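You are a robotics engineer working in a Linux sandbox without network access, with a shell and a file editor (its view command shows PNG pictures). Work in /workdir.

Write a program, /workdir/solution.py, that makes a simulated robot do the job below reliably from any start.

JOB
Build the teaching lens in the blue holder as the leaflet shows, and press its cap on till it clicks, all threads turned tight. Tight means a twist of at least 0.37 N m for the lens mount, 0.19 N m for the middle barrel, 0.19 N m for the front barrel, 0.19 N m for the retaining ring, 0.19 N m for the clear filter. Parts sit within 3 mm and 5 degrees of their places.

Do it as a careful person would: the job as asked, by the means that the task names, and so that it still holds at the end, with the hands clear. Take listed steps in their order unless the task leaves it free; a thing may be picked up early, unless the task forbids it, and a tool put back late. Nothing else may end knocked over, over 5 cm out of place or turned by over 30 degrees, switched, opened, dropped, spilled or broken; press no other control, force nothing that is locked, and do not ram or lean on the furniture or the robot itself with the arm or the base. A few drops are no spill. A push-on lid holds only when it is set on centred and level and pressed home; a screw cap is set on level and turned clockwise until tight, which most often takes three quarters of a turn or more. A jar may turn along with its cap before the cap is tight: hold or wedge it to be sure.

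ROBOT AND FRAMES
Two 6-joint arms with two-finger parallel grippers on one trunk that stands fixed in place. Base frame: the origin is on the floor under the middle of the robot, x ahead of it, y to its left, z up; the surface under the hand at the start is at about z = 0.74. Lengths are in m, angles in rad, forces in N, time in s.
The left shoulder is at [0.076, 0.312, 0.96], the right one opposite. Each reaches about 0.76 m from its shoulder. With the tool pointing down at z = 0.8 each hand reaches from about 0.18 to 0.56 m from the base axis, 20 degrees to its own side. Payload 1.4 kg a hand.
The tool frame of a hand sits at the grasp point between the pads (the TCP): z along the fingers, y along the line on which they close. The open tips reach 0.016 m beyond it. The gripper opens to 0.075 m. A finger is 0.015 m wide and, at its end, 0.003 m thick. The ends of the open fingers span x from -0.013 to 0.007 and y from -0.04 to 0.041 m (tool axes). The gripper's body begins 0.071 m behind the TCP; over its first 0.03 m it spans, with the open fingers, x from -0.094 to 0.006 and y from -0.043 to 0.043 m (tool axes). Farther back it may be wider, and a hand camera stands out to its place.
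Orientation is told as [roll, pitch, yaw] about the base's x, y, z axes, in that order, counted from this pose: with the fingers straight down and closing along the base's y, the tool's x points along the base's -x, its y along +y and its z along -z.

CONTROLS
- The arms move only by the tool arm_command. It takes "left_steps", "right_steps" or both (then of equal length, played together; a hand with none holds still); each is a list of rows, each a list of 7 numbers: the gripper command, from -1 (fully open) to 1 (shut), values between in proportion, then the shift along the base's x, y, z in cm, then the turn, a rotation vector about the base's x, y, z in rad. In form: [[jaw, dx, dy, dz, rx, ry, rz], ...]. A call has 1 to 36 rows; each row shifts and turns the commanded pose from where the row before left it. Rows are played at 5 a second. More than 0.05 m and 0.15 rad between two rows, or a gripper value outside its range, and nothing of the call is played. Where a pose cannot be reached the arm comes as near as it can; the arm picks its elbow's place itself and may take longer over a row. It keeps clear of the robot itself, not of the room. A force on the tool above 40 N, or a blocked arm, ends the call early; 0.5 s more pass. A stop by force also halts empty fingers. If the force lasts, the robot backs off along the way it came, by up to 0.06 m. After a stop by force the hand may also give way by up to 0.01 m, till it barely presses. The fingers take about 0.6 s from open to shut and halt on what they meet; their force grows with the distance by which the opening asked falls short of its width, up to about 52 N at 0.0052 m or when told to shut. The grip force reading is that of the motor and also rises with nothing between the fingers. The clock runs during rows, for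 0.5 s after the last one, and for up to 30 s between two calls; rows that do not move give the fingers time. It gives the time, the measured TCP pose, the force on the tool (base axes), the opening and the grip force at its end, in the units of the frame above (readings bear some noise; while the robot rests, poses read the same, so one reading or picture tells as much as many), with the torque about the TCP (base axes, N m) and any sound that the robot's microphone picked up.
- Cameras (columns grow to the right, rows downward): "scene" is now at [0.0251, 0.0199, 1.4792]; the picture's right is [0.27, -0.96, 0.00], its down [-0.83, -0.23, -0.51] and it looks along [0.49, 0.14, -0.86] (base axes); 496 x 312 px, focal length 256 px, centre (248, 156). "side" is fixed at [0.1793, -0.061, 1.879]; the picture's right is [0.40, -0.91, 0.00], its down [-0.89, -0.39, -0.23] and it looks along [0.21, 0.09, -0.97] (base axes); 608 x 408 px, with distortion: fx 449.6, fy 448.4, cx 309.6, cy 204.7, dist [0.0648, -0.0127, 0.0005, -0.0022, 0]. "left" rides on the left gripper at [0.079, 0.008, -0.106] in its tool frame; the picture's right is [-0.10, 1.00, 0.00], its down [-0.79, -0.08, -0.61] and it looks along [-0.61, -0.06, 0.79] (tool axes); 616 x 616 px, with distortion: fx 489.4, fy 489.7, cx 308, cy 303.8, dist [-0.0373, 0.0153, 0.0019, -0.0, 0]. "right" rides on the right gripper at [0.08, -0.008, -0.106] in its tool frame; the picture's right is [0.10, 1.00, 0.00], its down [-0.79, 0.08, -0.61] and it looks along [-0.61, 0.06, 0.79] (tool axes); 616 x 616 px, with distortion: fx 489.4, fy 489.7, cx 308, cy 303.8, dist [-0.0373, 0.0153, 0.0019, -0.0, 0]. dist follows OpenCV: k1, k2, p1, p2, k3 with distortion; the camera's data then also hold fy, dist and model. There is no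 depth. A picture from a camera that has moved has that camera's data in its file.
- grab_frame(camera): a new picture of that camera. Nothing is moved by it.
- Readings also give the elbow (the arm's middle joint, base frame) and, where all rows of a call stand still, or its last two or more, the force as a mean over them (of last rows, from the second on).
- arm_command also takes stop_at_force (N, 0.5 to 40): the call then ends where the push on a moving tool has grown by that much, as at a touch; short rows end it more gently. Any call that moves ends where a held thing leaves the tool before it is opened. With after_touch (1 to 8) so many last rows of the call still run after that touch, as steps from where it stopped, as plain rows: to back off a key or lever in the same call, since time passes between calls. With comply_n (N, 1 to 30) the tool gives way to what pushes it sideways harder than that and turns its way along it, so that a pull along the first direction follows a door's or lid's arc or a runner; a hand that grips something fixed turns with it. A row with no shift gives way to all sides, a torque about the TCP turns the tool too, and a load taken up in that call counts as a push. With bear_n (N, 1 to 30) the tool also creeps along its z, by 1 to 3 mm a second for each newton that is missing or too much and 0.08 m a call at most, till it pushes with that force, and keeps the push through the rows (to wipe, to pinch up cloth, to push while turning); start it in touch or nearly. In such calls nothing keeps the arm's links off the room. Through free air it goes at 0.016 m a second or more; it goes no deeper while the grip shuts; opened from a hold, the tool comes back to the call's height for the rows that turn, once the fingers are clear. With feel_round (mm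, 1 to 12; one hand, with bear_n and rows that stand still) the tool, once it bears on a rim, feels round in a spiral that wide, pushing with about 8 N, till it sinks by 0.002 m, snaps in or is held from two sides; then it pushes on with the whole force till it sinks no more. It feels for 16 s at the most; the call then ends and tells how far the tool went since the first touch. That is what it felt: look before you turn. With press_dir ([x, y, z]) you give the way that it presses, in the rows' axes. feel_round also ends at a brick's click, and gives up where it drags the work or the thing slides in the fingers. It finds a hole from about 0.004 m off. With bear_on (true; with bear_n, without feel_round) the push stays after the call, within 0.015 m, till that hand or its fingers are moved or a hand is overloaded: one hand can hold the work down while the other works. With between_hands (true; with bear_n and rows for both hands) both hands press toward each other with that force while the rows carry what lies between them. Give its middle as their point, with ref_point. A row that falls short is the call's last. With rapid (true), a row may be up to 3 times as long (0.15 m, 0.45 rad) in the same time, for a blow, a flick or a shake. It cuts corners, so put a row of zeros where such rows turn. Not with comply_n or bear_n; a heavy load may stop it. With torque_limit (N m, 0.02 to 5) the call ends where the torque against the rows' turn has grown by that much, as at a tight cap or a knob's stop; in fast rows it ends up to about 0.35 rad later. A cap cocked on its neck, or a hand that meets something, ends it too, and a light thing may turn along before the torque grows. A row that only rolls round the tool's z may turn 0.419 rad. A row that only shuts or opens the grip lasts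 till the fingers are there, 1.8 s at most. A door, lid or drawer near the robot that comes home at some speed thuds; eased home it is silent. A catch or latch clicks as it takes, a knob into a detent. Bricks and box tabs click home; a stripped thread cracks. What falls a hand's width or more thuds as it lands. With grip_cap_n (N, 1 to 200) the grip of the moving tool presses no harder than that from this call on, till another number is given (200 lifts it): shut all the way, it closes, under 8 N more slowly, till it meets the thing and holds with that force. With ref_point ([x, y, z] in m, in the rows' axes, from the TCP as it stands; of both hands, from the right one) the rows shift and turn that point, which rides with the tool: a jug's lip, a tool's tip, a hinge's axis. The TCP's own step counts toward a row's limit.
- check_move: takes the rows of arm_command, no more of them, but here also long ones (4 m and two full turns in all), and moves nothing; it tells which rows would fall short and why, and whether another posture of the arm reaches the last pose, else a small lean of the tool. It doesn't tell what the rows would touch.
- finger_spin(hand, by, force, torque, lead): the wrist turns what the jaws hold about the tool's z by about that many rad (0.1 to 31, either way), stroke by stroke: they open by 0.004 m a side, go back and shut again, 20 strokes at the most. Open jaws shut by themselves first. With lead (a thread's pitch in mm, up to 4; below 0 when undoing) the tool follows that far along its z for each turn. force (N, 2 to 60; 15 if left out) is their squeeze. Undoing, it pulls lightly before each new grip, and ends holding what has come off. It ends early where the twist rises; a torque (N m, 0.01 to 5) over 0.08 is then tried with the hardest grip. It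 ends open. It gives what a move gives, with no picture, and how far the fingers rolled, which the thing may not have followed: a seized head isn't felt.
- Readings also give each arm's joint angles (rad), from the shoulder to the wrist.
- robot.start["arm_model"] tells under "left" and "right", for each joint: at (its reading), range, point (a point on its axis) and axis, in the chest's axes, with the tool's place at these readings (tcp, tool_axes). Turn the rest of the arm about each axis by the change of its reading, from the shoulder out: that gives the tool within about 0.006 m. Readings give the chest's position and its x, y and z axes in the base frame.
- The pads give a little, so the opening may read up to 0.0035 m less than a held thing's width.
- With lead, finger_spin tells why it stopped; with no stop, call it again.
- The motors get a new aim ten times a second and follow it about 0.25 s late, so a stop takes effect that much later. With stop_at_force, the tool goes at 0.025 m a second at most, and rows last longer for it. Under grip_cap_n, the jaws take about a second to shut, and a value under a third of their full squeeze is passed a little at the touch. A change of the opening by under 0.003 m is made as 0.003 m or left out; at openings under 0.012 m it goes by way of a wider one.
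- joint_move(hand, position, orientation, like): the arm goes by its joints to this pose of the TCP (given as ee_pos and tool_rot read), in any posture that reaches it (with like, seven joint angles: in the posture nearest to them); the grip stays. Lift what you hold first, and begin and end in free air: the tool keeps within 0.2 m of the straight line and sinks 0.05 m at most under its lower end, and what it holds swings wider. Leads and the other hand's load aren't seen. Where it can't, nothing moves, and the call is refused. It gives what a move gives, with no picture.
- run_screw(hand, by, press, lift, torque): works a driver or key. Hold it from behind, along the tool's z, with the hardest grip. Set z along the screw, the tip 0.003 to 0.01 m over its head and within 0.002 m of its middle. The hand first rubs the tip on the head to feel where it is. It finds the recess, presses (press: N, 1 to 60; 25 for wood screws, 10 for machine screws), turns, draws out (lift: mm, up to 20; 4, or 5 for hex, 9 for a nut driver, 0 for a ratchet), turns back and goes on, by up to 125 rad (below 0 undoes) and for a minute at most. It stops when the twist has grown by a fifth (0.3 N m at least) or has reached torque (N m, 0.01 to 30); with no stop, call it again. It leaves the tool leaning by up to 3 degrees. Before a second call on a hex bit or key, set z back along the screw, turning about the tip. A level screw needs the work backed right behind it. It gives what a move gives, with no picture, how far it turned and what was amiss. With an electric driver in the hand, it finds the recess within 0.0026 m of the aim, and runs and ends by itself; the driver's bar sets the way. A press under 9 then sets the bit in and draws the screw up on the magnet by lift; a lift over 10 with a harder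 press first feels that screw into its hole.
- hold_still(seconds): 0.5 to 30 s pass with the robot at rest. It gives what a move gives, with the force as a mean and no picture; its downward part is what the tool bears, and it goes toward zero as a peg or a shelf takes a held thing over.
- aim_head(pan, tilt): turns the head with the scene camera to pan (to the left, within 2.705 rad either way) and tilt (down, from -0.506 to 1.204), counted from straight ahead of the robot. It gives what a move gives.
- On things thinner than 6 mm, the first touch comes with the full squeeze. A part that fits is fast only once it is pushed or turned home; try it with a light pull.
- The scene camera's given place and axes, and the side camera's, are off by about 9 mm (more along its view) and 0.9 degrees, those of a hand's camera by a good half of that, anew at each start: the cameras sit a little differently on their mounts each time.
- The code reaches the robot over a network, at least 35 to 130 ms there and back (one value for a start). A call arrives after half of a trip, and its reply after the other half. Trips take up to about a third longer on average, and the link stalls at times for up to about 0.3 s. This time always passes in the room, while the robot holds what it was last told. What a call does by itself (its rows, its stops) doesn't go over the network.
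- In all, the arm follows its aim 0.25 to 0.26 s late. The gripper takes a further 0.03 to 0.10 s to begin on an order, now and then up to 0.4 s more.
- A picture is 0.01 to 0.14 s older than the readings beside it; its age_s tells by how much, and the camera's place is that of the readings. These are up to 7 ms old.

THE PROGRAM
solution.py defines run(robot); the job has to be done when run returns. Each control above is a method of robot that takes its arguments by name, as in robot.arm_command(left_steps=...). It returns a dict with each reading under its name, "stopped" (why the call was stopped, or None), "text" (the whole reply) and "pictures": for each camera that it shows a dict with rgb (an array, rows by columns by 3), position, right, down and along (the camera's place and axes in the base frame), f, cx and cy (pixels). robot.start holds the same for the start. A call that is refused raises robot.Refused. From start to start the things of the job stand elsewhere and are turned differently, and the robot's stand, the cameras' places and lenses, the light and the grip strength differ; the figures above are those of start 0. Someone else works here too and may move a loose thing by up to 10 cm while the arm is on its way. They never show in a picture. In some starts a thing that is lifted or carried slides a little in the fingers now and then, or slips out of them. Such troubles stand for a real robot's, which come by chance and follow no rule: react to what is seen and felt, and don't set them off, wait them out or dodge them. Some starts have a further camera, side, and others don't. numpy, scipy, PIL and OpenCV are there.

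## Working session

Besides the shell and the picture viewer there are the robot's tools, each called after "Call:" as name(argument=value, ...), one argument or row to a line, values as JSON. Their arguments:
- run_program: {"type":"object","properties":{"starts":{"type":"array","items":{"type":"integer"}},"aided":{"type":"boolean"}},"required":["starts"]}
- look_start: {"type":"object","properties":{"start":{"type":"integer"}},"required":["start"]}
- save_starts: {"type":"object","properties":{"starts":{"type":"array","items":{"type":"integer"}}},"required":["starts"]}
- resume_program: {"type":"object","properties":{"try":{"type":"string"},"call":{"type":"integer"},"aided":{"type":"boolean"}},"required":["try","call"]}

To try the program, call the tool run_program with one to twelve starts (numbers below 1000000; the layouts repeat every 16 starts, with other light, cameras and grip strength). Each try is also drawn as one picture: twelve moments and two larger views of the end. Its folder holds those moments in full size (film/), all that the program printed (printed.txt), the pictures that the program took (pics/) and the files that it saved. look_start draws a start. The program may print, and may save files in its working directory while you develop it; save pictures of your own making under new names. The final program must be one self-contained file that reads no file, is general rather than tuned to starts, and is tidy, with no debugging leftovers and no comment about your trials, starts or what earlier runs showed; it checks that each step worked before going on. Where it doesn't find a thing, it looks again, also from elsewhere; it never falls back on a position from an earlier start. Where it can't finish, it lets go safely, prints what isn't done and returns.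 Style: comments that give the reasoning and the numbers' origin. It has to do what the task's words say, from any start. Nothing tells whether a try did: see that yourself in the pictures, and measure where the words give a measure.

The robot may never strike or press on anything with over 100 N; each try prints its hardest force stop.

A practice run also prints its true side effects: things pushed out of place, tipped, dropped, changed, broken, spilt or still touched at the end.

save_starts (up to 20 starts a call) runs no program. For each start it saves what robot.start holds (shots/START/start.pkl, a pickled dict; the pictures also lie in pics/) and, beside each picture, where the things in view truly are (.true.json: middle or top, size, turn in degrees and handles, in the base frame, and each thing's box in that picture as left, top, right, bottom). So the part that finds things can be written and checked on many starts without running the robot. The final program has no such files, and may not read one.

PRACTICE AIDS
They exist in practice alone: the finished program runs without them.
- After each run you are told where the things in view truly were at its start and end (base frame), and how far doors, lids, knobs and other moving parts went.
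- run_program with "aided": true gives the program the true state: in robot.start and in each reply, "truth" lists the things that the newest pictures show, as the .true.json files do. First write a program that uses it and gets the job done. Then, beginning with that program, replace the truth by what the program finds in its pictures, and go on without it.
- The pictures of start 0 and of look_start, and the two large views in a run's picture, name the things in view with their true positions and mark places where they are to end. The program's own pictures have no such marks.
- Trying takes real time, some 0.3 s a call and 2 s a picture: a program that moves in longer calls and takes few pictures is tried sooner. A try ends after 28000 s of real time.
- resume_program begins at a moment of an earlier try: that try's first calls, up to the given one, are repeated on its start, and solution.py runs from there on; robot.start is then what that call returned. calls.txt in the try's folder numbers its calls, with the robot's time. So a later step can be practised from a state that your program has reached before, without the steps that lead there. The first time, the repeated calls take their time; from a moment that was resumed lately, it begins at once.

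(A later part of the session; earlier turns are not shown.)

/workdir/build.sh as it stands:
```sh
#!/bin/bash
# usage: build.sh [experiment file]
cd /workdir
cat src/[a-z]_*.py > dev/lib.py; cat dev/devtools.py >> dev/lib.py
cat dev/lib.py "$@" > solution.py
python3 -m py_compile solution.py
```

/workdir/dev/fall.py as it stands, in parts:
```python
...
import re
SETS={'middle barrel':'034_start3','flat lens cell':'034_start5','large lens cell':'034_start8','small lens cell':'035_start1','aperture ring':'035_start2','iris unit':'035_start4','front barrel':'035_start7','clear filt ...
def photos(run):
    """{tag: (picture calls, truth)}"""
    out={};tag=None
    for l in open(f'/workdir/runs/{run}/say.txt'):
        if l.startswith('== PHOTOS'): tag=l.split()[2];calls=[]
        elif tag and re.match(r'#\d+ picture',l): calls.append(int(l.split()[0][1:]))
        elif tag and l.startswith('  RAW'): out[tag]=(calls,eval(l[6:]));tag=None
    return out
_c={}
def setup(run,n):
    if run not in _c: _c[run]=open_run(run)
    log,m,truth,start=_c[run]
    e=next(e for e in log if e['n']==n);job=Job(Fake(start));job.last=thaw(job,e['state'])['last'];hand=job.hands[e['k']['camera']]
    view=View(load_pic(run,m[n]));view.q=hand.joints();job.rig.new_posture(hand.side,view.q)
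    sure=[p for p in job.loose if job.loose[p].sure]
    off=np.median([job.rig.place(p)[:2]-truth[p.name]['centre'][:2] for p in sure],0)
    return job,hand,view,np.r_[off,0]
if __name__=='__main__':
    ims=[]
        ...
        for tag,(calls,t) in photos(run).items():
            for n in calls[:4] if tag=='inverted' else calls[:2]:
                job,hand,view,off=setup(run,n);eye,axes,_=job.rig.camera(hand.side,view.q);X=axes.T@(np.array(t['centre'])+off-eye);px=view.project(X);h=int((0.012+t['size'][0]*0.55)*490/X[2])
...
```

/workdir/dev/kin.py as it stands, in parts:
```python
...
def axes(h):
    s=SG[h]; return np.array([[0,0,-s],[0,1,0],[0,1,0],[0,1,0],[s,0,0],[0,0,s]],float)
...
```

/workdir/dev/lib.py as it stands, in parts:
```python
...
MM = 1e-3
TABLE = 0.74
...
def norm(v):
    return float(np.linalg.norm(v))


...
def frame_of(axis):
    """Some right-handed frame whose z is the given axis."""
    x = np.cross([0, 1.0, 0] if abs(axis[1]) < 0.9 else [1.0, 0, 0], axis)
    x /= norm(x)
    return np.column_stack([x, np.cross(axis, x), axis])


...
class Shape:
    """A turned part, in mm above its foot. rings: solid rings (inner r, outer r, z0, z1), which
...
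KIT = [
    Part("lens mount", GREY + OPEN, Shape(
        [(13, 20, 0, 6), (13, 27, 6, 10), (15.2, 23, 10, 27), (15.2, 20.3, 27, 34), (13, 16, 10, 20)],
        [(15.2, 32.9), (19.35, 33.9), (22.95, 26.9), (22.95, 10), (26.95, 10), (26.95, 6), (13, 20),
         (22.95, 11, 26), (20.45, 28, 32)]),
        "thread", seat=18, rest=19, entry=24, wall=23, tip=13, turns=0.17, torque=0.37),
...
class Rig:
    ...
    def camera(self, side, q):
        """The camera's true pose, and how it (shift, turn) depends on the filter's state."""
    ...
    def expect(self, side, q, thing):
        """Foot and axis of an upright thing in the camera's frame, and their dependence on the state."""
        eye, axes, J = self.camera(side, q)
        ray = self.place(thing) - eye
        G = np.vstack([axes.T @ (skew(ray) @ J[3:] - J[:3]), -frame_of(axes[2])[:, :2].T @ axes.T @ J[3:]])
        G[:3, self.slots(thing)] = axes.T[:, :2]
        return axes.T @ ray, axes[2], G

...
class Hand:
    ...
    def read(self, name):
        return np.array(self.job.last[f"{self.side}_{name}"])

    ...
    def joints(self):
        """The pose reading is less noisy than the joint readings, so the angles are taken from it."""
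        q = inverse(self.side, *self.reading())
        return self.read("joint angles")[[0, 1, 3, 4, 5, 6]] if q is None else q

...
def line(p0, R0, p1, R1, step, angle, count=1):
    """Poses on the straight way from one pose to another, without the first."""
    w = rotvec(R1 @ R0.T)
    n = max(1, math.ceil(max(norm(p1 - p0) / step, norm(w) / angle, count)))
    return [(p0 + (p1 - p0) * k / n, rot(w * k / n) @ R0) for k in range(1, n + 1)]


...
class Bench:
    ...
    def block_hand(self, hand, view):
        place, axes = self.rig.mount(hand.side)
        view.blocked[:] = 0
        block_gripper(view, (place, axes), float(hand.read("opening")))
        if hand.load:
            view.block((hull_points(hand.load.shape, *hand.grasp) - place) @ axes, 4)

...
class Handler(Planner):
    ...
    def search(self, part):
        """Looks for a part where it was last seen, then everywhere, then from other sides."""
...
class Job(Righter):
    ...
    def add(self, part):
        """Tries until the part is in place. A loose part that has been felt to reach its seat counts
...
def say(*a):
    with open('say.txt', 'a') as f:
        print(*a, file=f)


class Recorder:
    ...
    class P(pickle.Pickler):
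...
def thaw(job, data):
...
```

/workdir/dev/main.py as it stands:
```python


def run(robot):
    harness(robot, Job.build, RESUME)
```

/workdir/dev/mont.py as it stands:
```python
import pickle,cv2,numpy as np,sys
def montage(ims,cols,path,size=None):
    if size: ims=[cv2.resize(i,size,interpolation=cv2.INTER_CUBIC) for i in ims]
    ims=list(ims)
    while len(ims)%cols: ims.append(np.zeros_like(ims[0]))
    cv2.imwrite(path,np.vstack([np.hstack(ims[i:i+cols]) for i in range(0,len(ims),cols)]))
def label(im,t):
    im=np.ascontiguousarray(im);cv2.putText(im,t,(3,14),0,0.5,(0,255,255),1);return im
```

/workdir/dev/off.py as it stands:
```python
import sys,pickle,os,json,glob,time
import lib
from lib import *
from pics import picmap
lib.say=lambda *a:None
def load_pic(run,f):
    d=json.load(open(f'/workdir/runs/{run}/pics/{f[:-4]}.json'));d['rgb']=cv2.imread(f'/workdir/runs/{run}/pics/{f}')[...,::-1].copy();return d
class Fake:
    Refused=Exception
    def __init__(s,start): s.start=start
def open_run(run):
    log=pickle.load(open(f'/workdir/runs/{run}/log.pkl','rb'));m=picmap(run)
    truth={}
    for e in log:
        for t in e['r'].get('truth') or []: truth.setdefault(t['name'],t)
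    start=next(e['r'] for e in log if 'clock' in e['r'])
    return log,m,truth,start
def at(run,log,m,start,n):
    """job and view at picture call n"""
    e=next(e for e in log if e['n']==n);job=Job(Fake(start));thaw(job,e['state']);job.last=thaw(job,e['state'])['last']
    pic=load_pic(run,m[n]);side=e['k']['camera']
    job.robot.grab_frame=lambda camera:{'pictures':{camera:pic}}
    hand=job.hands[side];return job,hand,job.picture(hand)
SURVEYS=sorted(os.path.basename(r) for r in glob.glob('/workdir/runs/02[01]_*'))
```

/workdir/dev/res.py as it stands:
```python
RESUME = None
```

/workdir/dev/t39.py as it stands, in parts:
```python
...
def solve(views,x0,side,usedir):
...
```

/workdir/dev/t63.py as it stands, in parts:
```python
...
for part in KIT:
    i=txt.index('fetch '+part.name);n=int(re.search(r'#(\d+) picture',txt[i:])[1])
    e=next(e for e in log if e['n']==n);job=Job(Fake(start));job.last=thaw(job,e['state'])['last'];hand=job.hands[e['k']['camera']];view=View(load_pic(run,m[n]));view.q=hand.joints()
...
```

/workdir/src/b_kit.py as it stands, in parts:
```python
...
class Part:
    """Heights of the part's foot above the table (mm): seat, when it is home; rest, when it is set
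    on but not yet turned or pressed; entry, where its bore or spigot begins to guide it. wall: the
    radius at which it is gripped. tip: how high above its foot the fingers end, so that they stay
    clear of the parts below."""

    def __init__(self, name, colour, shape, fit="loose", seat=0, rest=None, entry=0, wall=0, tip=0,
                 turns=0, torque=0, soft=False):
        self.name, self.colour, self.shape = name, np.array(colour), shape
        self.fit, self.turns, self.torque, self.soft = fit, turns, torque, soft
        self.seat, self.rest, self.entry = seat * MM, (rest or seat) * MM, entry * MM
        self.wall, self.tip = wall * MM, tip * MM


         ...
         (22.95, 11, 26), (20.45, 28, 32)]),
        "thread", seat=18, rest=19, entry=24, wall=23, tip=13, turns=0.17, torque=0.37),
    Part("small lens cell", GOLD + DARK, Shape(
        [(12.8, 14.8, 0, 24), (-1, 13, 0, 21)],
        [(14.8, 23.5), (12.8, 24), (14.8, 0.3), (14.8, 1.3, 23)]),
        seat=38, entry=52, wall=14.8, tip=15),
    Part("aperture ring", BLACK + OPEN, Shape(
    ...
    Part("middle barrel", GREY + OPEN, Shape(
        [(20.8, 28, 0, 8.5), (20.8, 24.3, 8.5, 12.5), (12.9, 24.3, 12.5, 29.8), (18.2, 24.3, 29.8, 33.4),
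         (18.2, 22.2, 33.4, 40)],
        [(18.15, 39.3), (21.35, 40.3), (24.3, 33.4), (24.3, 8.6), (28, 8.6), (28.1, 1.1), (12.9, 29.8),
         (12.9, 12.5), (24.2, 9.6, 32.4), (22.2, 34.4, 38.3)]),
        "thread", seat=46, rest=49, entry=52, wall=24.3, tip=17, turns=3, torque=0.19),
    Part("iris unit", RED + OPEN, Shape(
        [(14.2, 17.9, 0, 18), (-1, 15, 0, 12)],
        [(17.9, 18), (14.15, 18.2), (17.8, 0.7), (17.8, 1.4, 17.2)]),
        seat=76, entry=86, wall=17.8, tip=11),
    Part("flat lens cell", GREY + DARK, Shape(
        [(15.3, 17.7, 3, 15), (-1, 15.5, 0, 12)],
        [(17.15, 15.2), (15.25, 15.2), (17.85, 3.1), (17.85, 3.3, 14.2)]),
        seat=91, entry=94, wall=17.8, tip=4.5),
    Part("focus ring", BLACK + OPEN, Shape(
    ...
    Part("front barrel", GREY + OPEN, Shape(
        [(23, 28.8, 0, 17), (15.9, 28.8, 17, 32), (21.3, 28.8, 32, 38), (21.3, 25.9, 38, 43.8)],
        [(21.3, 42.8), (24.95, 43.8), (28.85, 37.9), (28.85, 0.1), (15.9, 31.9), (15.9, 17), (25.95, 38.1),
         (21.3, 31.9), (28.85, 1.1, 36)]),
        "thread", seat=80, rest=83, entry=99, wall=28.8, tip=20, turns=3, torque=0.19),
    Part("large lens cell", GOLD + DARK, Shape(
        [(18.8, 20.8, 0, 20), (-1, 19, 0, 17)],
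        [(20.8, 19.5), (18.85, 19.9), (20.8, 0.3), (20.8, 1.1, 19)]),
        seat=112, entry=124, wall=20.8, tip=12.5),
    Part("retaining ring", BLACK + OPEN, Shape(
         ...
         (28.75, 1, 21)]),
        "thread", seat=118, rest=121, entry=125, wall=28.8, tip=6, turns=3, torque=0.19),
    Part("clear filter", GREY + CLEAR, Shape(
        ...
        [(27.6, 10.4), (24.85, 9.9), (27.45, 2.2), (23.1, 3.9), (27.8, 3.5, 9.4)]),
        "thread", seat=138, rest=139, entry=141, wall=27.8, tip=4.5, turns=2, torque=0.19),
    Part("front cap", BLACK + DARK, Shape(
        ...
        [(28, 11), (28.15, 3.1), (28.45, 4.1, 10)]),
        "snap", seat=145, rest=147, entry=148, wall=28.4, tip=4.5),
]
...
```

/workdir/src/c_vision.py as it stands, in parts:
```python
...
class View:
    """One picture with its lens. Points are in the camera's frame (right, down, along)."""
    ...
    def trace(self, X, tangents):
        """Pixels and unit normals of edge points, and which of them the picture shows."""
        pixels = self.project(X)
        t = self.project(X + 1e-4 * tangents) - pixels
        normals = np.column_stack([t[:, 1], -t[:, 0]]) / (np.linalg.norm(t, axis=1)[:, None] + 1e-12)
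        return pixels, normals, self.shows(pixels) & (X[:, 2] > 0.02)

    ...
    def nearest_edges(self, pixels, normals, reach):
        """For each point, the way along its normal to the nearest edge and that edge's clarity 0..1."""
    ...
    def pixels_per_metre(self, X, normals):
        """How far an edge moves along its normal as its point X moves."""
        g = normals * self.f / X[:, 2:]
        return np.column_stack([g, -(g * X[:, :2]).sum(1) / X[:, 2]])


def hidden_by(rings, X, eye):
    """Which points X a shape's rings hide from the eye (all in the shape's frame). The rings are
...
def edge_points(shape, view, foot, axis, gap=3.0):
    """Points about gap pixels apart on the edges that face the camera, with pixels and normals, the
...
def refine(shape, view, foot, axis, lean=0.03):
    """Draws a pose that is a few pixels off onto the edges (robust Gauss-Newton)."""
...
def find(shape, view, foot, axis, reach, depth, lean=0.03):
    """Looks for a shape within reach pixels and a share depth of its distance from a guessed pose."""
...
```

View /workdir/v/a.png

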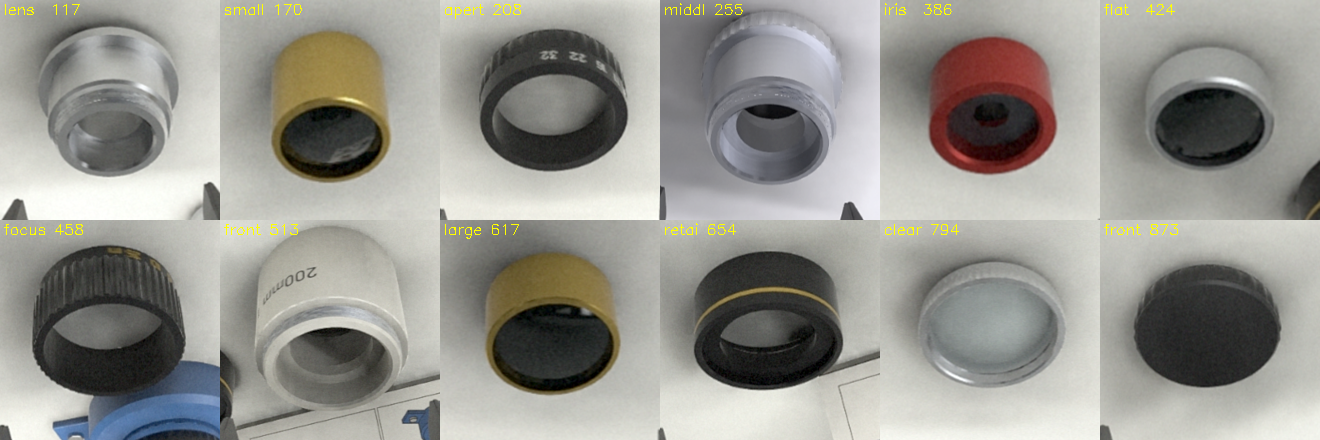

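```bash
cd /workdir/dev; export OMP_NUM_THREADS=1; cat > under.py <<'E'
from fall import *
def measure(shape,obs,free,reaches=(4,3,3,2,2,2,2),lean=0.03):
    """obs: [view,foot,axis]; free: edge numbers that may move"""
    edges=[list(e) for e in shape.edges];E=len(edges)
    for R in reaches:
        shape=Shape(shape.rings,[tuple(e) for e in edges]);H=np.zeros((2*E,2*E));b=np.zeros(2*E);sc=[];hit=np.zeros((E,2))
        for o in obs:
            view=o[0];f=refine(shape,view,o[1],o[2],lean)
            if f is None: continue
            o[1],o[2]=f.foot,f.axis;sc.append(f.score)
            X,px,nm,I,_=edge_points(shape,view,f.foot,f.axis);way,cl=view.nearest_edges(px,nm,R);g=view.pixels_per_metre(X,nm)
            np.add.at(hit,I,np.column_stack([cl*np.exp(-0.5*(way/0.7)**2),np.ones(len(I))]))
            J=np.column_stack([g,np.cross(X-f.foot,g)@frame_of(f.axis)[:,:2]]);w=0.5*cl/(1+(way/(0.3*R))**2)**2
            U=X-f.foot;U-=np.outer(U@f.axis,f.axis);U/=np.linalg.norm(U,axis=1)[:,None]
            K=np.zeros((len(X),2*E));i=np.arange(len(X));K[i,2*I]=(g*U).sum(1)*MM;K[i,2*I+1]=(g@f.axis)*MM*np.array([len(edges[j])==2 for j in I])
            A=np.linalg.inv((J.T*w)@J+np.diag([1e4]*3+[1/lean**2]*2));B=(K.T*w)@J
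            H+=(K.T*w)@K-B@A@B.T;b+=K.T@(w*way)-B@A@(J.T@(w*way))
        D=np.full(2*E,1e9)
        for e in free: D[2*e:2*e+2]=8
        d=np.linalg.solve(H+np.diag(D),b)*1.3
        for i,e in enumerate(edges):
            e[0]+=d[2*i]
            if len(e)==2: e[1]+=d[2*i+1]
    return Shape(shape.rings,[tuple(round(float(x),2) for x in e) for e in edges]),np.round(sc,2),hit
def edge_map(shape,obs,rings=None):
    """mean signed-free edge strength of the circle (r, z) over the views"""
    rs=np.arange(2,shape.radius/MM+2,0.25);zs=np.arange(-2,shape.height/MM+2,0.25);t=np.linspace(0,2*np.pi,90,endpoint=False)
    S=np.zeros((len(zs),len(rs)));N=S.copy()
    r,z,a=np.meshgrid(rs*MM,zs*MM,t);P=np.stack([r*np.cos(a),r*np.sin(a),z],-1).reshape(-1,3);T=np.stack([-np.sin(a),np.cos(a),0*a],-1).reshape(-1,3)
    for view,foot,axis in obs:
        F=frame_of(axis);eye=-F.T@foot;px,nm,ok=view.trace(P@F.T+foot,T@F.T);ok&=~hidden_by(shape.rings if rings is None else rings,P,eye)
        px=px.reshape(len(zs),-1,2).astype(np.float32);d=cv2.remap(view.directions,px,None,cv2.INTER_LINEAR).reshape(-1,2)
        root=np.sqrt(view.smooth+4);gx,gy=cv2.Sobel(root,cv2.CV_32F,1,0)/8,cv2.Sobel(root,cv2.CV_32F,0,1)/8
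        gx,gy=(cv2.remap(g,px,None,cv2.INTER_LINEAR).reshape(-1,3) for g in (gx,gy));v=np.sqrt(((gx*nm[:,:1]+gy*nm[:,1:])**2).mean(1));v=v/(v+0.25)
        S+=(v*ok).reshape(S.shape+(-1,)).sum(2);N+=ok.reshape(S.shape+(-1,)).sum(2)
    M=S/(N+15*len(obs)*0.3);im=cv2.applyColorMap((np.clip(M/0.7,0,1)*255).astype(np.uint8),cv2.COLORMAP_INFERNO)[::-1]
    im=cv2.resize(im,None,fx=2.5,fy=2.5,interpolation=cv2.INTER_LINEAR);c=lambda r,z:(int((r-rs[0])*10+1),int((zs[-1]-z)*10+1))
    for r in range(5,31,5): cv2.line(im,c(r,-2),c(r,-1),(255,255,255));cv2.putText(im,str(r),c(r+0.2,-1.8),0,0.3,(255,255,255))
    for z in range(0,45,5): cv2.line(im,c(2,z),c(3,z),(255,255,255));cv2.putText(im,str(z),c(3,z),0,0.3,(255,255,255))
    for e in shape.edges:
        if len(e)==2: cv2.circle(im,c(*e),3,(0,255,0))
    out=np.zeros((490,300,3),np.uint8);out[-im.shape[0]:,:im.shape[1]]=im[:,:300];return out
def inverted_obs(name,shape):
    run=SETS[name];calls,t=photos(run)['inverted'];obs=[]
    for n in calls:
        job,hand,view,off=setup(run,n);job.block_hand(hand,view);eye,axes,_=job.rig.camera(hand.side,view.q)
        f=find(shape,view,axes.T@(np.r_[t['centre'][:2],TABLE+shape.height]+off-eye),-axes[2],20,0.02,0.01)
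        if f: obs.append([view,f.foot,f.axis])
    return obs
PART={p.name:p for p in KIT}
NEW={'middle barrel':([(20.8,28,0,8.5),(15.3,24.3,8.5,12.5)],[(20.3,0),(20.3,7),(15.3,7)]),
 'flat lens cell':([(-1,12.8,0,3)],[(12.8,0),(11,0),(12.8,3)]),
 'large lens cell':([],[(18.8,0)]),'small lens cell':([],[(12.6,0)]),'aperture ring':([],[]),'iris unit':([],[(14.2,0)]),
 'front barrel':([],[(22.8,0),(22.8,7),(18.5,7)]),'clear filter':([],[(26,0),(23.1,0)])}
if __name__=='__main__':
    ims=[]
    for name,(rings,edges) in NEW.items():
        s=PART[name].shape;R=s.rings
        if name=='flat lens cell': R=np.array([(15.3,17.7,3,15),(-1,15.5,3,12),(-1,12.8,0,3)])
        if name=='iris unit': R=np.array([(14.2,17.9,0,18),(-1,15,11,12)])
        shape=Shape(R,s.edges+edges);obs=inverted_obs(name,shape)
        shape,sc,hit=measure(shape,obs,range(len(s.edges),len(shape.edges)),lean=0.01)
        print(name,sc,[(e,int(h[1]),round(h[0]/h[1],2)) for e,h in zip(shape.edges,hit.tolist()) if h[1]])
        ims.append(label(edge_map(shape,obs),name))
    montage(ims,4,'/workdir/v/a.png')
E
python3 under.py
```

```text
middle barrel [0.72 0.53 0.55 0.56 0.62] [((18.15, 39.3), 41, 0.51), ((21.35, 40.3), 56, 0.66), ((24.3, 33.4), 208, 0.8), ((28.0, 8.6), 306, 0.44), ((28.1, 1.1), 611, 0.75), ((12.9, 29.8), 131, 0.76), ((12.9, 12.5), 275, 0.31), ((24.2, 9.6, 32.4), 24, 0.59), ((20.37, -0.29), 489, 0.35), ((20.82, 7.04), 326, 0.71), ((15.7, 8.07), 349, 0.69)]
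flat lens cell [0.97 0.74 0.77 0.77 0.81] [((17.15, 15.2), 126, 0.38), ((15.25, 15.2), 8, 0.04), ((17.85, 3.1), 413, 0.88), ((17.85, 3.3, 14.2), 30, 0.69), ((12.92, 0.82), 298, 0.76), ((10.77, 0.15), 248, 0.97), ((12.98, 2.91), 216, 0.86)]
large lens cell [0.65 0.92 0.85 0.89 0.9 ] [((20.8, 19.5), 220, 0.79), ((18.85, 19.9), 26, 0.67), ((20.8, 0.3), 482, 0.91), ((20.8, 1.1, 19.0), 54, 0.64), ((18.25, -0.5), 422, 0.81)]
small lens cell [0.69 0.83 0.84 0.9  0.88] [((14.8, 23.5), 166, 0.84), ((12.8, 24.0), 18, 0.77), ((14.8, 0.3), 340, 0.87), ((14.8, 1.3, 23.0), 64, 0.68), ((12.31, -0.62), 282, 0.82)]
aperture ring [0.79 0.86 0.79 0.78 0.84] [((27.85, 17.4), 260, 0.81), ((23.25, 17.4), 334, 0.83), ((28.0, 0.3), 656, 0.74), ((23.25, 1.0), 544, 0.91), ((27.85, 1.3, 16.4), 44, 0.5)]
iris unit [0.73 0.83 0.79 0.81 0.85] [((17.9, 18.0), 186, 0.86), ((14.15, 18.2), 175, 0.43), ((17.8, 0.7), 407, 0.88), ((17.8, 1.4, 17.2), 44, 0.73), ((13.77, -0.28), 314, 0.86)]
front barrel [0.68 0.7  0.7  0.76 0.67] [((21.3, 42.8), 55, 0.62), ((28.85, 37.9), 272, 0.78), ((28.85, 0.1), 702, 0.67), ((15.9, 31.9), 192, 0.89), ((15.9, 17.0), 318, 0.33), ((28.85, 1.1, 36.0), 122, 0.73), ((22.75, 0.75), 552, 0.76), ((22.79, 6.12), 382, 0.64), ((18.64, 7.12), 425, 0.89)]
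clear filter [0.53 0.7  0.66 0.61 0.74] [((27.6, 10.4), 238, 0.48), ((24.85, 9.9), 192, 0.57), ((27.45, 2.2), 605, 0.75), ((23.1, 3.9), 379, 0.54), ((27.8, 3.5, 9.4), 14, 0.56), ((25.77, 0.09), 587, 0.67), ((23.77, -0.24), 541, 0.68)]
```

View /workdir/v/a.png

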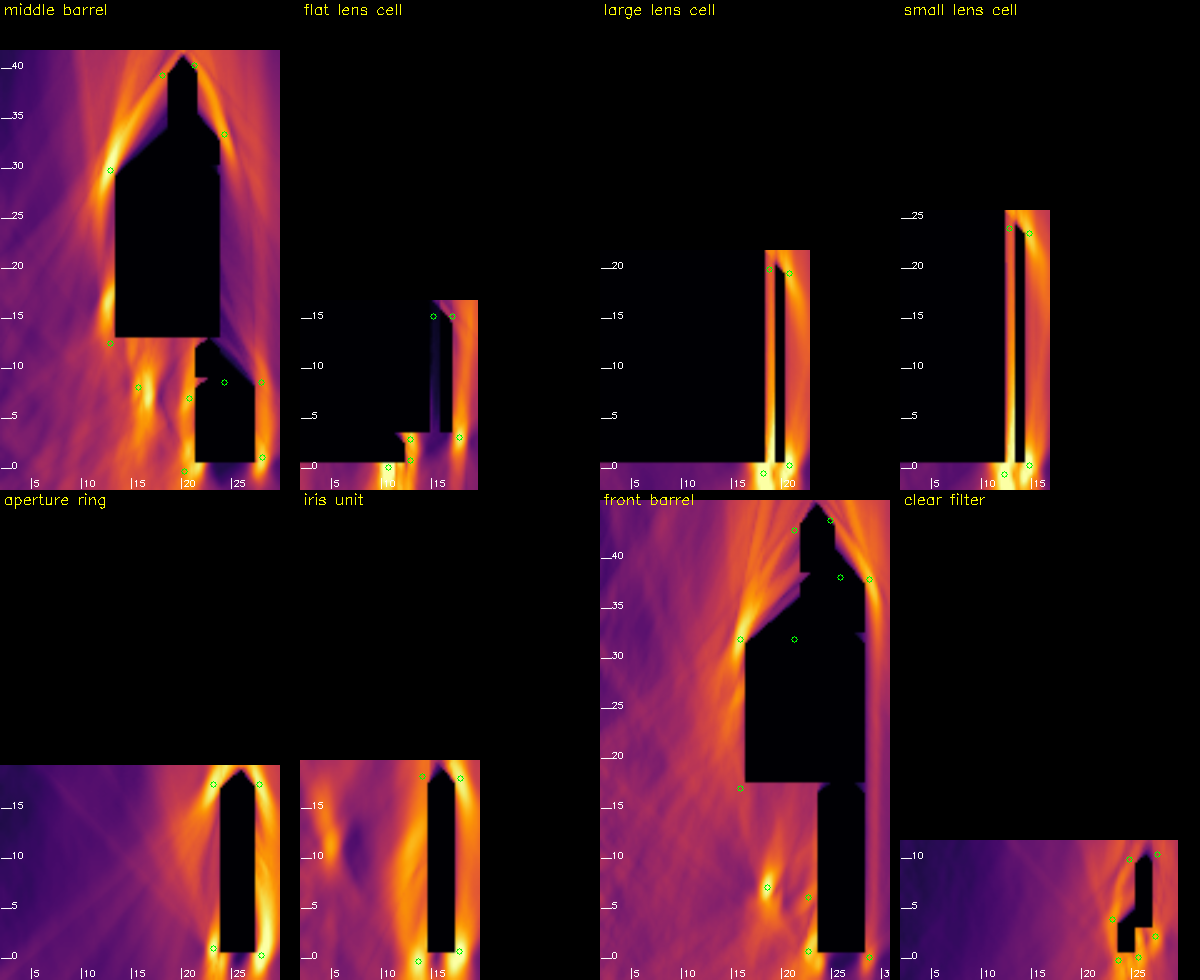

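```bash
cd /workdir/dev; export OMP_NUM_THREADS=1; cat > t64.py <<'E'
from under import *
def upright_calls(runs):
    out={p.name:[] for p in KIT}
    for run in runs:
        txt=open(f'/workdir/runs/{run}/say.txt').read()
        for part in KIT:
            for i in re.finditer('fetch '+part.name+r'.*\] \[',txt):
                out[part.name].append((run,int(re.search(r'#(\d+) picture',txt[i.end():])[1])));break
    return out
def upright_obs(part,calls,shape=None):
    obs=[]
    for run,n in calls:
        if run not in fall._c: fall._c[run]=open_run(run)
        log,m,truth,start=fall._c[run];e=next(e for e in log if e['n']==n);job=Job(Fake(start));job.last=thaw(job,e['state'])['last'];hand=job.hands[e['k']['camera']];view=View(load_pic(run,m[n]));view.q=hand.joints()
        job.block_hand(hand,view);foot,axis,_=job.rig.expect(hand.side,view.q,part);f=find(shape or part.shape,view,foot,axis,15,0.02,0.01)
        if f and f.score>0.5: obs.append([view,f.foot,f.axis])
    return obs
import fall
RUNS=sorted(os.path.basename(r) for r in glob.glob('/workdir/runs/033_*'))
if __name__=='__main__':
    C=upright_calls(RUNS[:7]);ims=[]
    for p in KIT:
        obs=upright_obs(p,C[p.name]);R=p.shape.rings
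        if p.name=='iris unit': R=R[:1]
        if 'lens cell' in p.name: R=R[:1]
        ims.append(label(edge_map(p.shape,obs,R),'%s %d'%(p.name,len(obs))))
    montage([i[100:] if k>=8 else i for k,i in enumerate(ims)][:8],4,'/workdir/v/b.png');montage([label(i[200:],p.name) for i,p in zip(ims[8:],KIT[8:])],4,'/workdir/v/c.png')
    cv2.imwrite('/workdir/v/a.png',np.vstack([cv2.imread('/workdir/v/b.png'),cv2.imread('/workdir/v/c.png')]))
E
python3 t64.py
```

```text
(no output)
```

View /workdir/v/a.png

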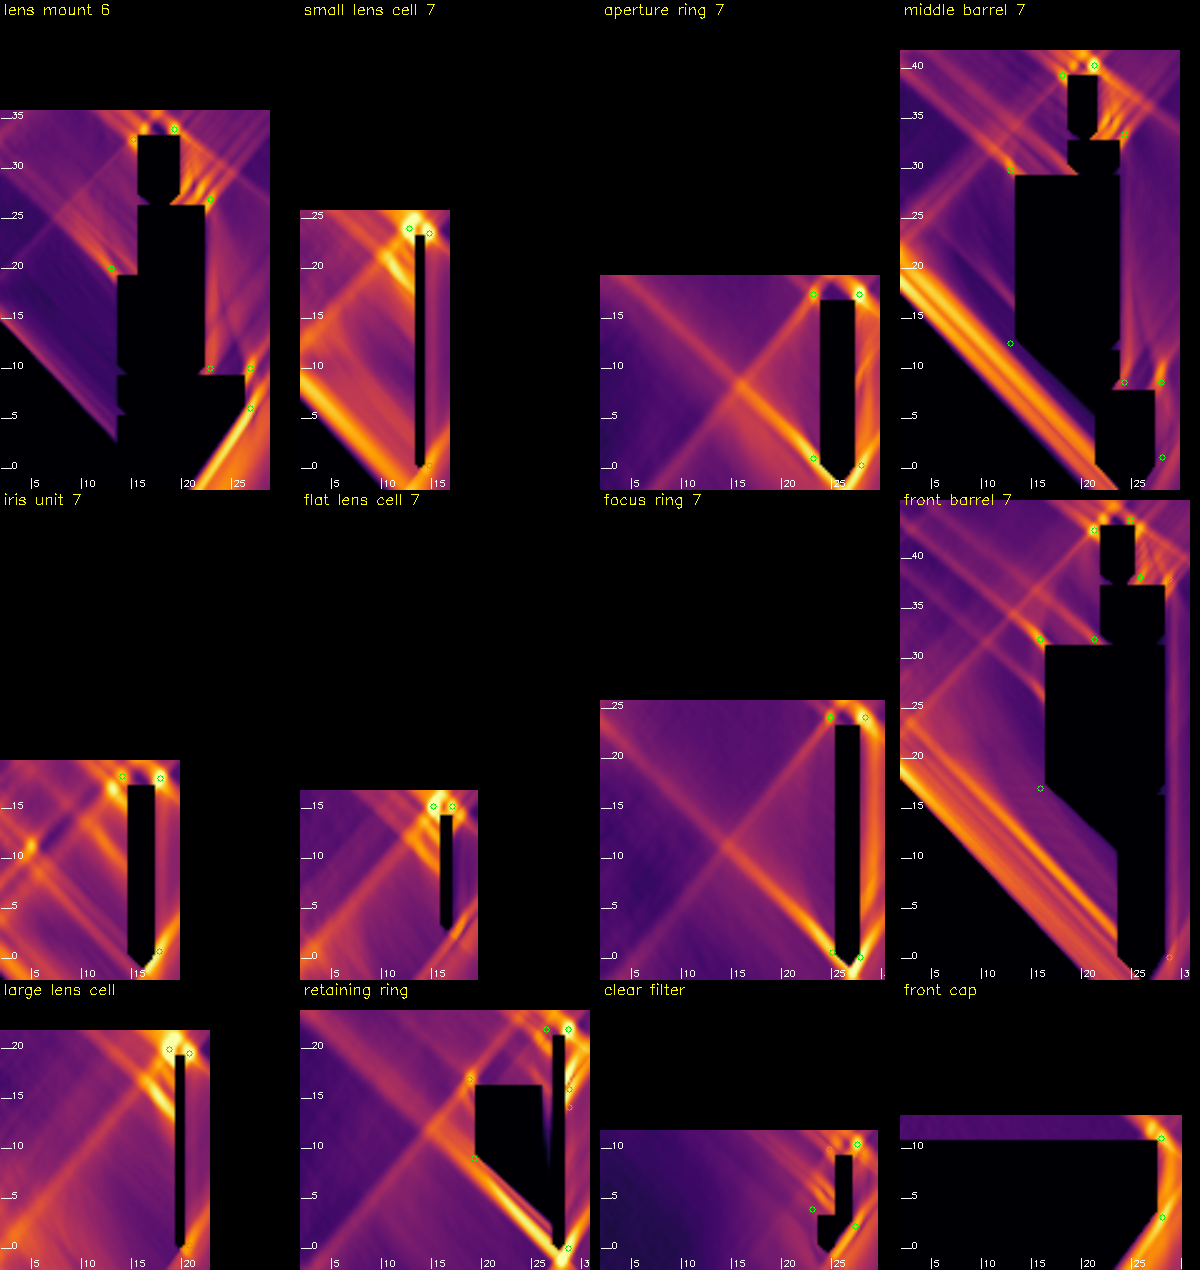

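```bash
cd /workdir; cp -r src old/src_1730; python3 - <<'E'
s=open('src/b_kit.py').read()
s=s.replace('''    radius at which it is gripped. tip: how high above its foot the fingers end, so that they stay
    clear of the parts below."""

    def __init__(self, name, colour, shape, fit="loose", seat=0, rest=None, entry=0, wall=0, tip=0,
                 turns=0, torque=0, soft=False):
        self.name, self.colour, self.shape = name, np.array(colour), shape
''','''    radius at which it is gripped. tip: how high above its foot the fingers end, so that they stay
    clear of the parts below. ends: faint edges and those of the underside, which tell which way
    round a fallen part lies."""

    def __init__(self, name, colour, shape, fit="loose", seat=0, rest=None, entry=0, wall=0, tip=0,
                 turns=0, torque=0, soft=False, ends=()):
        self.name, self.colour, self.shape = name, np.array(colour), shape
        self.whole = Shape(shape.rings, shape.edges + list(ends))
''')
def rep(a,b):
    global s
    assert s.count(a)==1,a
    s=s.replace(a,b)
rep("wall=23, tip=13, turns=0.17, torque=0.37),","wall=23, tip=13, turns=0.17, torque=0.37,\n        ends=[(20, 0.3), (13, 0.3), (20, 6)]),")
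rep("[(12.8, 14.8, 0, 24), (-1, 13, 0, 21)]","[(12.8, 14.8, 0, 24), (-1, 14, 0, 20.8)]")
rep("wall=14.8, tip=15),","wall=14.8, tip=15, ends=[(11, 20.8), (12.3, -0.6)]),")
rep("[(20.8, 28, 0, 8.5), (20.8, 24.3, 8.5, 12.5), (12.9, 24.3, 12.5, 29.8), (18.2, 24.3, 29.8, 33.4),","[(20.8, 28, 0, 8.5), (16.5, 24.3, 7.3, 17.5), (12.9, 24.3, 16.5, 29.8), (18.2, 24.3, 29.8, 33.4),")
rep("(12.9, 12.5), (24.2, 9.6, 32.4)","(12.9, 16.5), (24.2, 9.6, 32.4)")
rep("wall=24.3, tip=17, turns=3, torque=0.19),","wall=24.3, tip=17, turns=3, torque=0.19,\n        ends=[(21, 0.5), (20.8, 7), (16.5, 7.5)]),")
rep("[(14.2, 17.9, 0, 18), (-1, 15, 0, 12)]","[(14.2, 17.9, 0, 18), (5.2, 16, 10.5, 12)]")
rep("wall=17.8, tip=11),","wall=17.8, tip=11, ends=[(5, 11.25), (13.2, 17), (13.8, -0.3)]),")
rep("[(15.3, 17.7, 3, 15), (-1, 15.5, 0, 12)]","[(15.3, 17.7, 3, 15), (-1, 16.5, 3, 12), (-1, 12.9, 0, 4)]")
rep("wall=17.8, tip=4.5),","wall=17.8, tip=4.5, ends=[(12.9, 0.8), (10.8, 0.15), (13, 2.9)]),")
rep("[(23, 28.8, 0, 17), (15.9, 28.8, 17, 32), (21.3, 28.8, 32, 38), (21.3, 25.9, 38, 43.8)]","[(23, 28.8, 0, 8), (18.6, 28.8, 7, 28), (15.9, 28.8, 27, 32), (21.3, 28.8, 32, 38), (21.3, 25.9, 38, 43.8)]")
rep("(15.9, 17), (25.95","(15.9, 27), (25.95")
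rep("wall=28.8, tip=20, turns=3, torque=0.19),","wall=28.8, tip=20, turns=3, torque=0.19,\n        ends=[(22.75, 0.75), (22.8, 6.1), (18.65, 7.1)]),")
rep("[(18.8, 20.8, 0, 20), (-1, 19, 0, 17)]","[(18.8, 20.8, 0, 20), (-1, 20, 0, 16.3)]")
rep("wall=20.8, tip=12.5),","wall=20.8, tip=12.5, ends=[(17, 16.3), (18.25, -0.5)]),")
rep("wall=28.8, tip=6, turns=3, torque=0.19),","wall=28.8, tip=6, turns=3, torque=0.19,\n        ends=[(26.5, 0.5)]),")
rep("wall=27.8, tip=4.5, turns=2, torque=0.19),","wall=27.8, tip=4.5, turns=2, torque=0.19,\n        ends=[(25.8, 0.1), (23.8, -0.2)]),")
rep("wall=28.4, tip=4.5),","wall=28.4, tip=4.5, ends=[(24.5, 0.2), (24.5, 3.2)]),")
open('src/b_kit.py','w').write(s)
E
./build.sh dev/res.py dev/main.py; cd dev; export OMP_NUM_THREADS=1; cat > t65.py <<'E'
from t64 import *
def both(part,view,foot,axis,up):
    """evidence and score of upright and inverted, for a part whose middle is as given"""
    S=part.whole;mid=foot+axis*S.height/2;r=[]
    for a in (up,-up):
        f=find(S,view,mid-a*S.height/2,a,10,0.02,0.01);r+=[(f.evidence,f.score) if f else (0,0)]
    return r
def work(p):
    U=[both(p,v,f,a,a) for v,f,a in upright_obs(p,upright_calls(RUNS)[p.name])];s='%-15s up: n %d  score %.2f/%.2f  margin'%(p.name,len(U),np.mean([u[0][1] for u in U]),np.mean([u[1][1] for u in U]))
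    s+=' %s'%np.sort([round(u[0][0]-u[1][0]) for u in U]).tolist()
    if p.name in SETS:
        I=[both(p,v,f,a,-a) for v,f,a in inverted_obs(p.name,p.whole)];s+='  | inverted %.2f/%.2f %s'%(np.mean([u[0][1] for u in I]),np.mean([u[1][1] for u in I]),[round(u[0][0]-u[1][0]) for u in I])
    return s
if __name__=='__main__':
    from multiprocessing import Pool
    for s in Pool(2).imap(work,KIT): print(s,flush=True)
E
time python3 t65.py
```

```text
multiprocessing.pool.RemoteTraceback: 
"""
Traceback (most recent call last):
  File "/workdir/dev/t65.py", line 9, in work
    U=[both(p,v,f,a,a) for v,f,a in upright_obs(p,upright_calls(RUNS)[p.name])];s='%-15s up: n %d  score %.2f/%.2f  margin'%(p.name,len(U),np.mean([u[0][1] for u in U]),np.mean([u[1][1] for u in U]))
                                    ~~~~~~~~~~~^^^^^^^^^^^^^^^^^^^^^^^^^^^^^^^
  File "/workdir/dev/t64.py", line 15, in upright_obs
    job.block_hand(hand,view);foot,axis,_=job.rig.expect(hand.side,view.q,part);f=find(shape or part.shape,view,foot,axis,15,0.02,0.01)
                                          ~~~~~~~~~~~~~~^^^^^^^^^^^^^^^^^^^^^^^
  File "/workdir/dev/lib.py", line 715, in expect
    ray = self.place(thing) - eye
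          ~~~~~~~~~~^^^^^^^
  File "/workdir/dev/lib.py", line 643, in place
    return np.r_[self.x[self.slots(thing)], TABLE]
                        ~~~~~~~~~~^^^^^^^
  File "/workdir/dev/lib.py", line 640, in slots
    return 56 + 2 * THINGS.index(thing) + np.arange(2)
                    ~~~~~~~~~~~~^^^^^^^
ValueError: <lib.Part object at 0x7f406ce19ef0> is not in list
"""

The above exception was the direct cause of the following exception:

Traceback (most recent call last):
  File "/workdir/dev/t65.py", line 16, in <module>
    for s in Pool(2).imap(work,KIT): print(s,flush=True)
             ~~~~~~~~~~~~^^^^^^^^^^
ValueError: <lib.Part object at 0x7f406ce19ef0> is not in list

real	0m0.761s
user	0m0.757s
sys	0m0.163s
```

```bash
cd /workdir/dev; export OMP_NUM_THREADS=1; sed -i 's/^def work(p):/def work(k):\n    p=KIT[k]/; s/imap(work,KIT)/imap(work,range(12))/' t65.py; time python3 t65.py
```

```text
lens mount      up: n 11  score 0.78/0.31  margin [219, 252, 254, 256, 264, 268, 272, 292, 294, 299, 312]
small lens cell up: n 12  score 0.77/0.71  margin [32, 35, 36, 37, 37, 38, 38, 39, 41, 42, 44, 44]  | inverted 0.54/0.88 [-34, -33, -69, -84, -18]
aperture ring   up: n 12  score 0.85/0.62  margin [95, 97, 97, 102, 105, 105, 106, 106, 111, 114, 116, 120]  | inverted 0.68/0.81 [-22, -66, -52, -81, -15]
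middle barrel   up: n 12  score 0.57/0.35  margin [135, 135, 140, 147, 155, 158, 158, 159, 167, 177, 177, 211]  | inverted 0.34/0.64 [-307, -127, -119, -99, -157]
iris unit       up: n 12  score 0.85/0.67  margin [82, 84, 86, 87, 89, 90, 92, 95, 100, 100, 102, 109]  | inverted 0.65/0.87 [1, -36, -46, -54, -11]
flat lens cell  up: n 12  score 0.87/0.46  margin [45, 72, 87, 87, 88, 88, 96, 99, 101, 111, 114, 119]  | inverted 0.41/0.81 [-154, -110, -97, -121, -72]
focus ring      up: n 11  score 0.73/0.68  margin [13, 17, 17, 19, 20, 20, 21, 23, 27, 31, 35]
front barrel    up: n 11  score 0.68/0.35  margin [236, 237, 242, 243, 273, 282, 286, 288, 302, 314, 324]  | inverted 0.37/0.73 [-266, -196, -277, -213, -127]
large lens cell up: n 11  score 0.78/0.69  margin [51, 58, 59, 59, 60, 60, 62, 62, 63, 64, 66]  | inverted 0.60/0.90 [-15, -78, -50, -84, -43]
retaining ring  up: n 11  score 0.71/0.53  margin [114, 117, 123, 123, 129, 137, 142, 152, 172, 174, 177]
clear filter    up: n 11  score 0.67/0.47  margin [81, 83, 86, 86, 88, 89, 104, 107, 107, 113, 131]  | inverted 0.51/0.70 [-143, -128, -129, -93, -79]
front cap       up: n 11  score 0.77/0.49  margin [15, 17, 26, 27, 27, 30, 38, 43, 45, 49, 67]
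real	0m22.345s
user	0m42.092s
sys	0m1.264s
```

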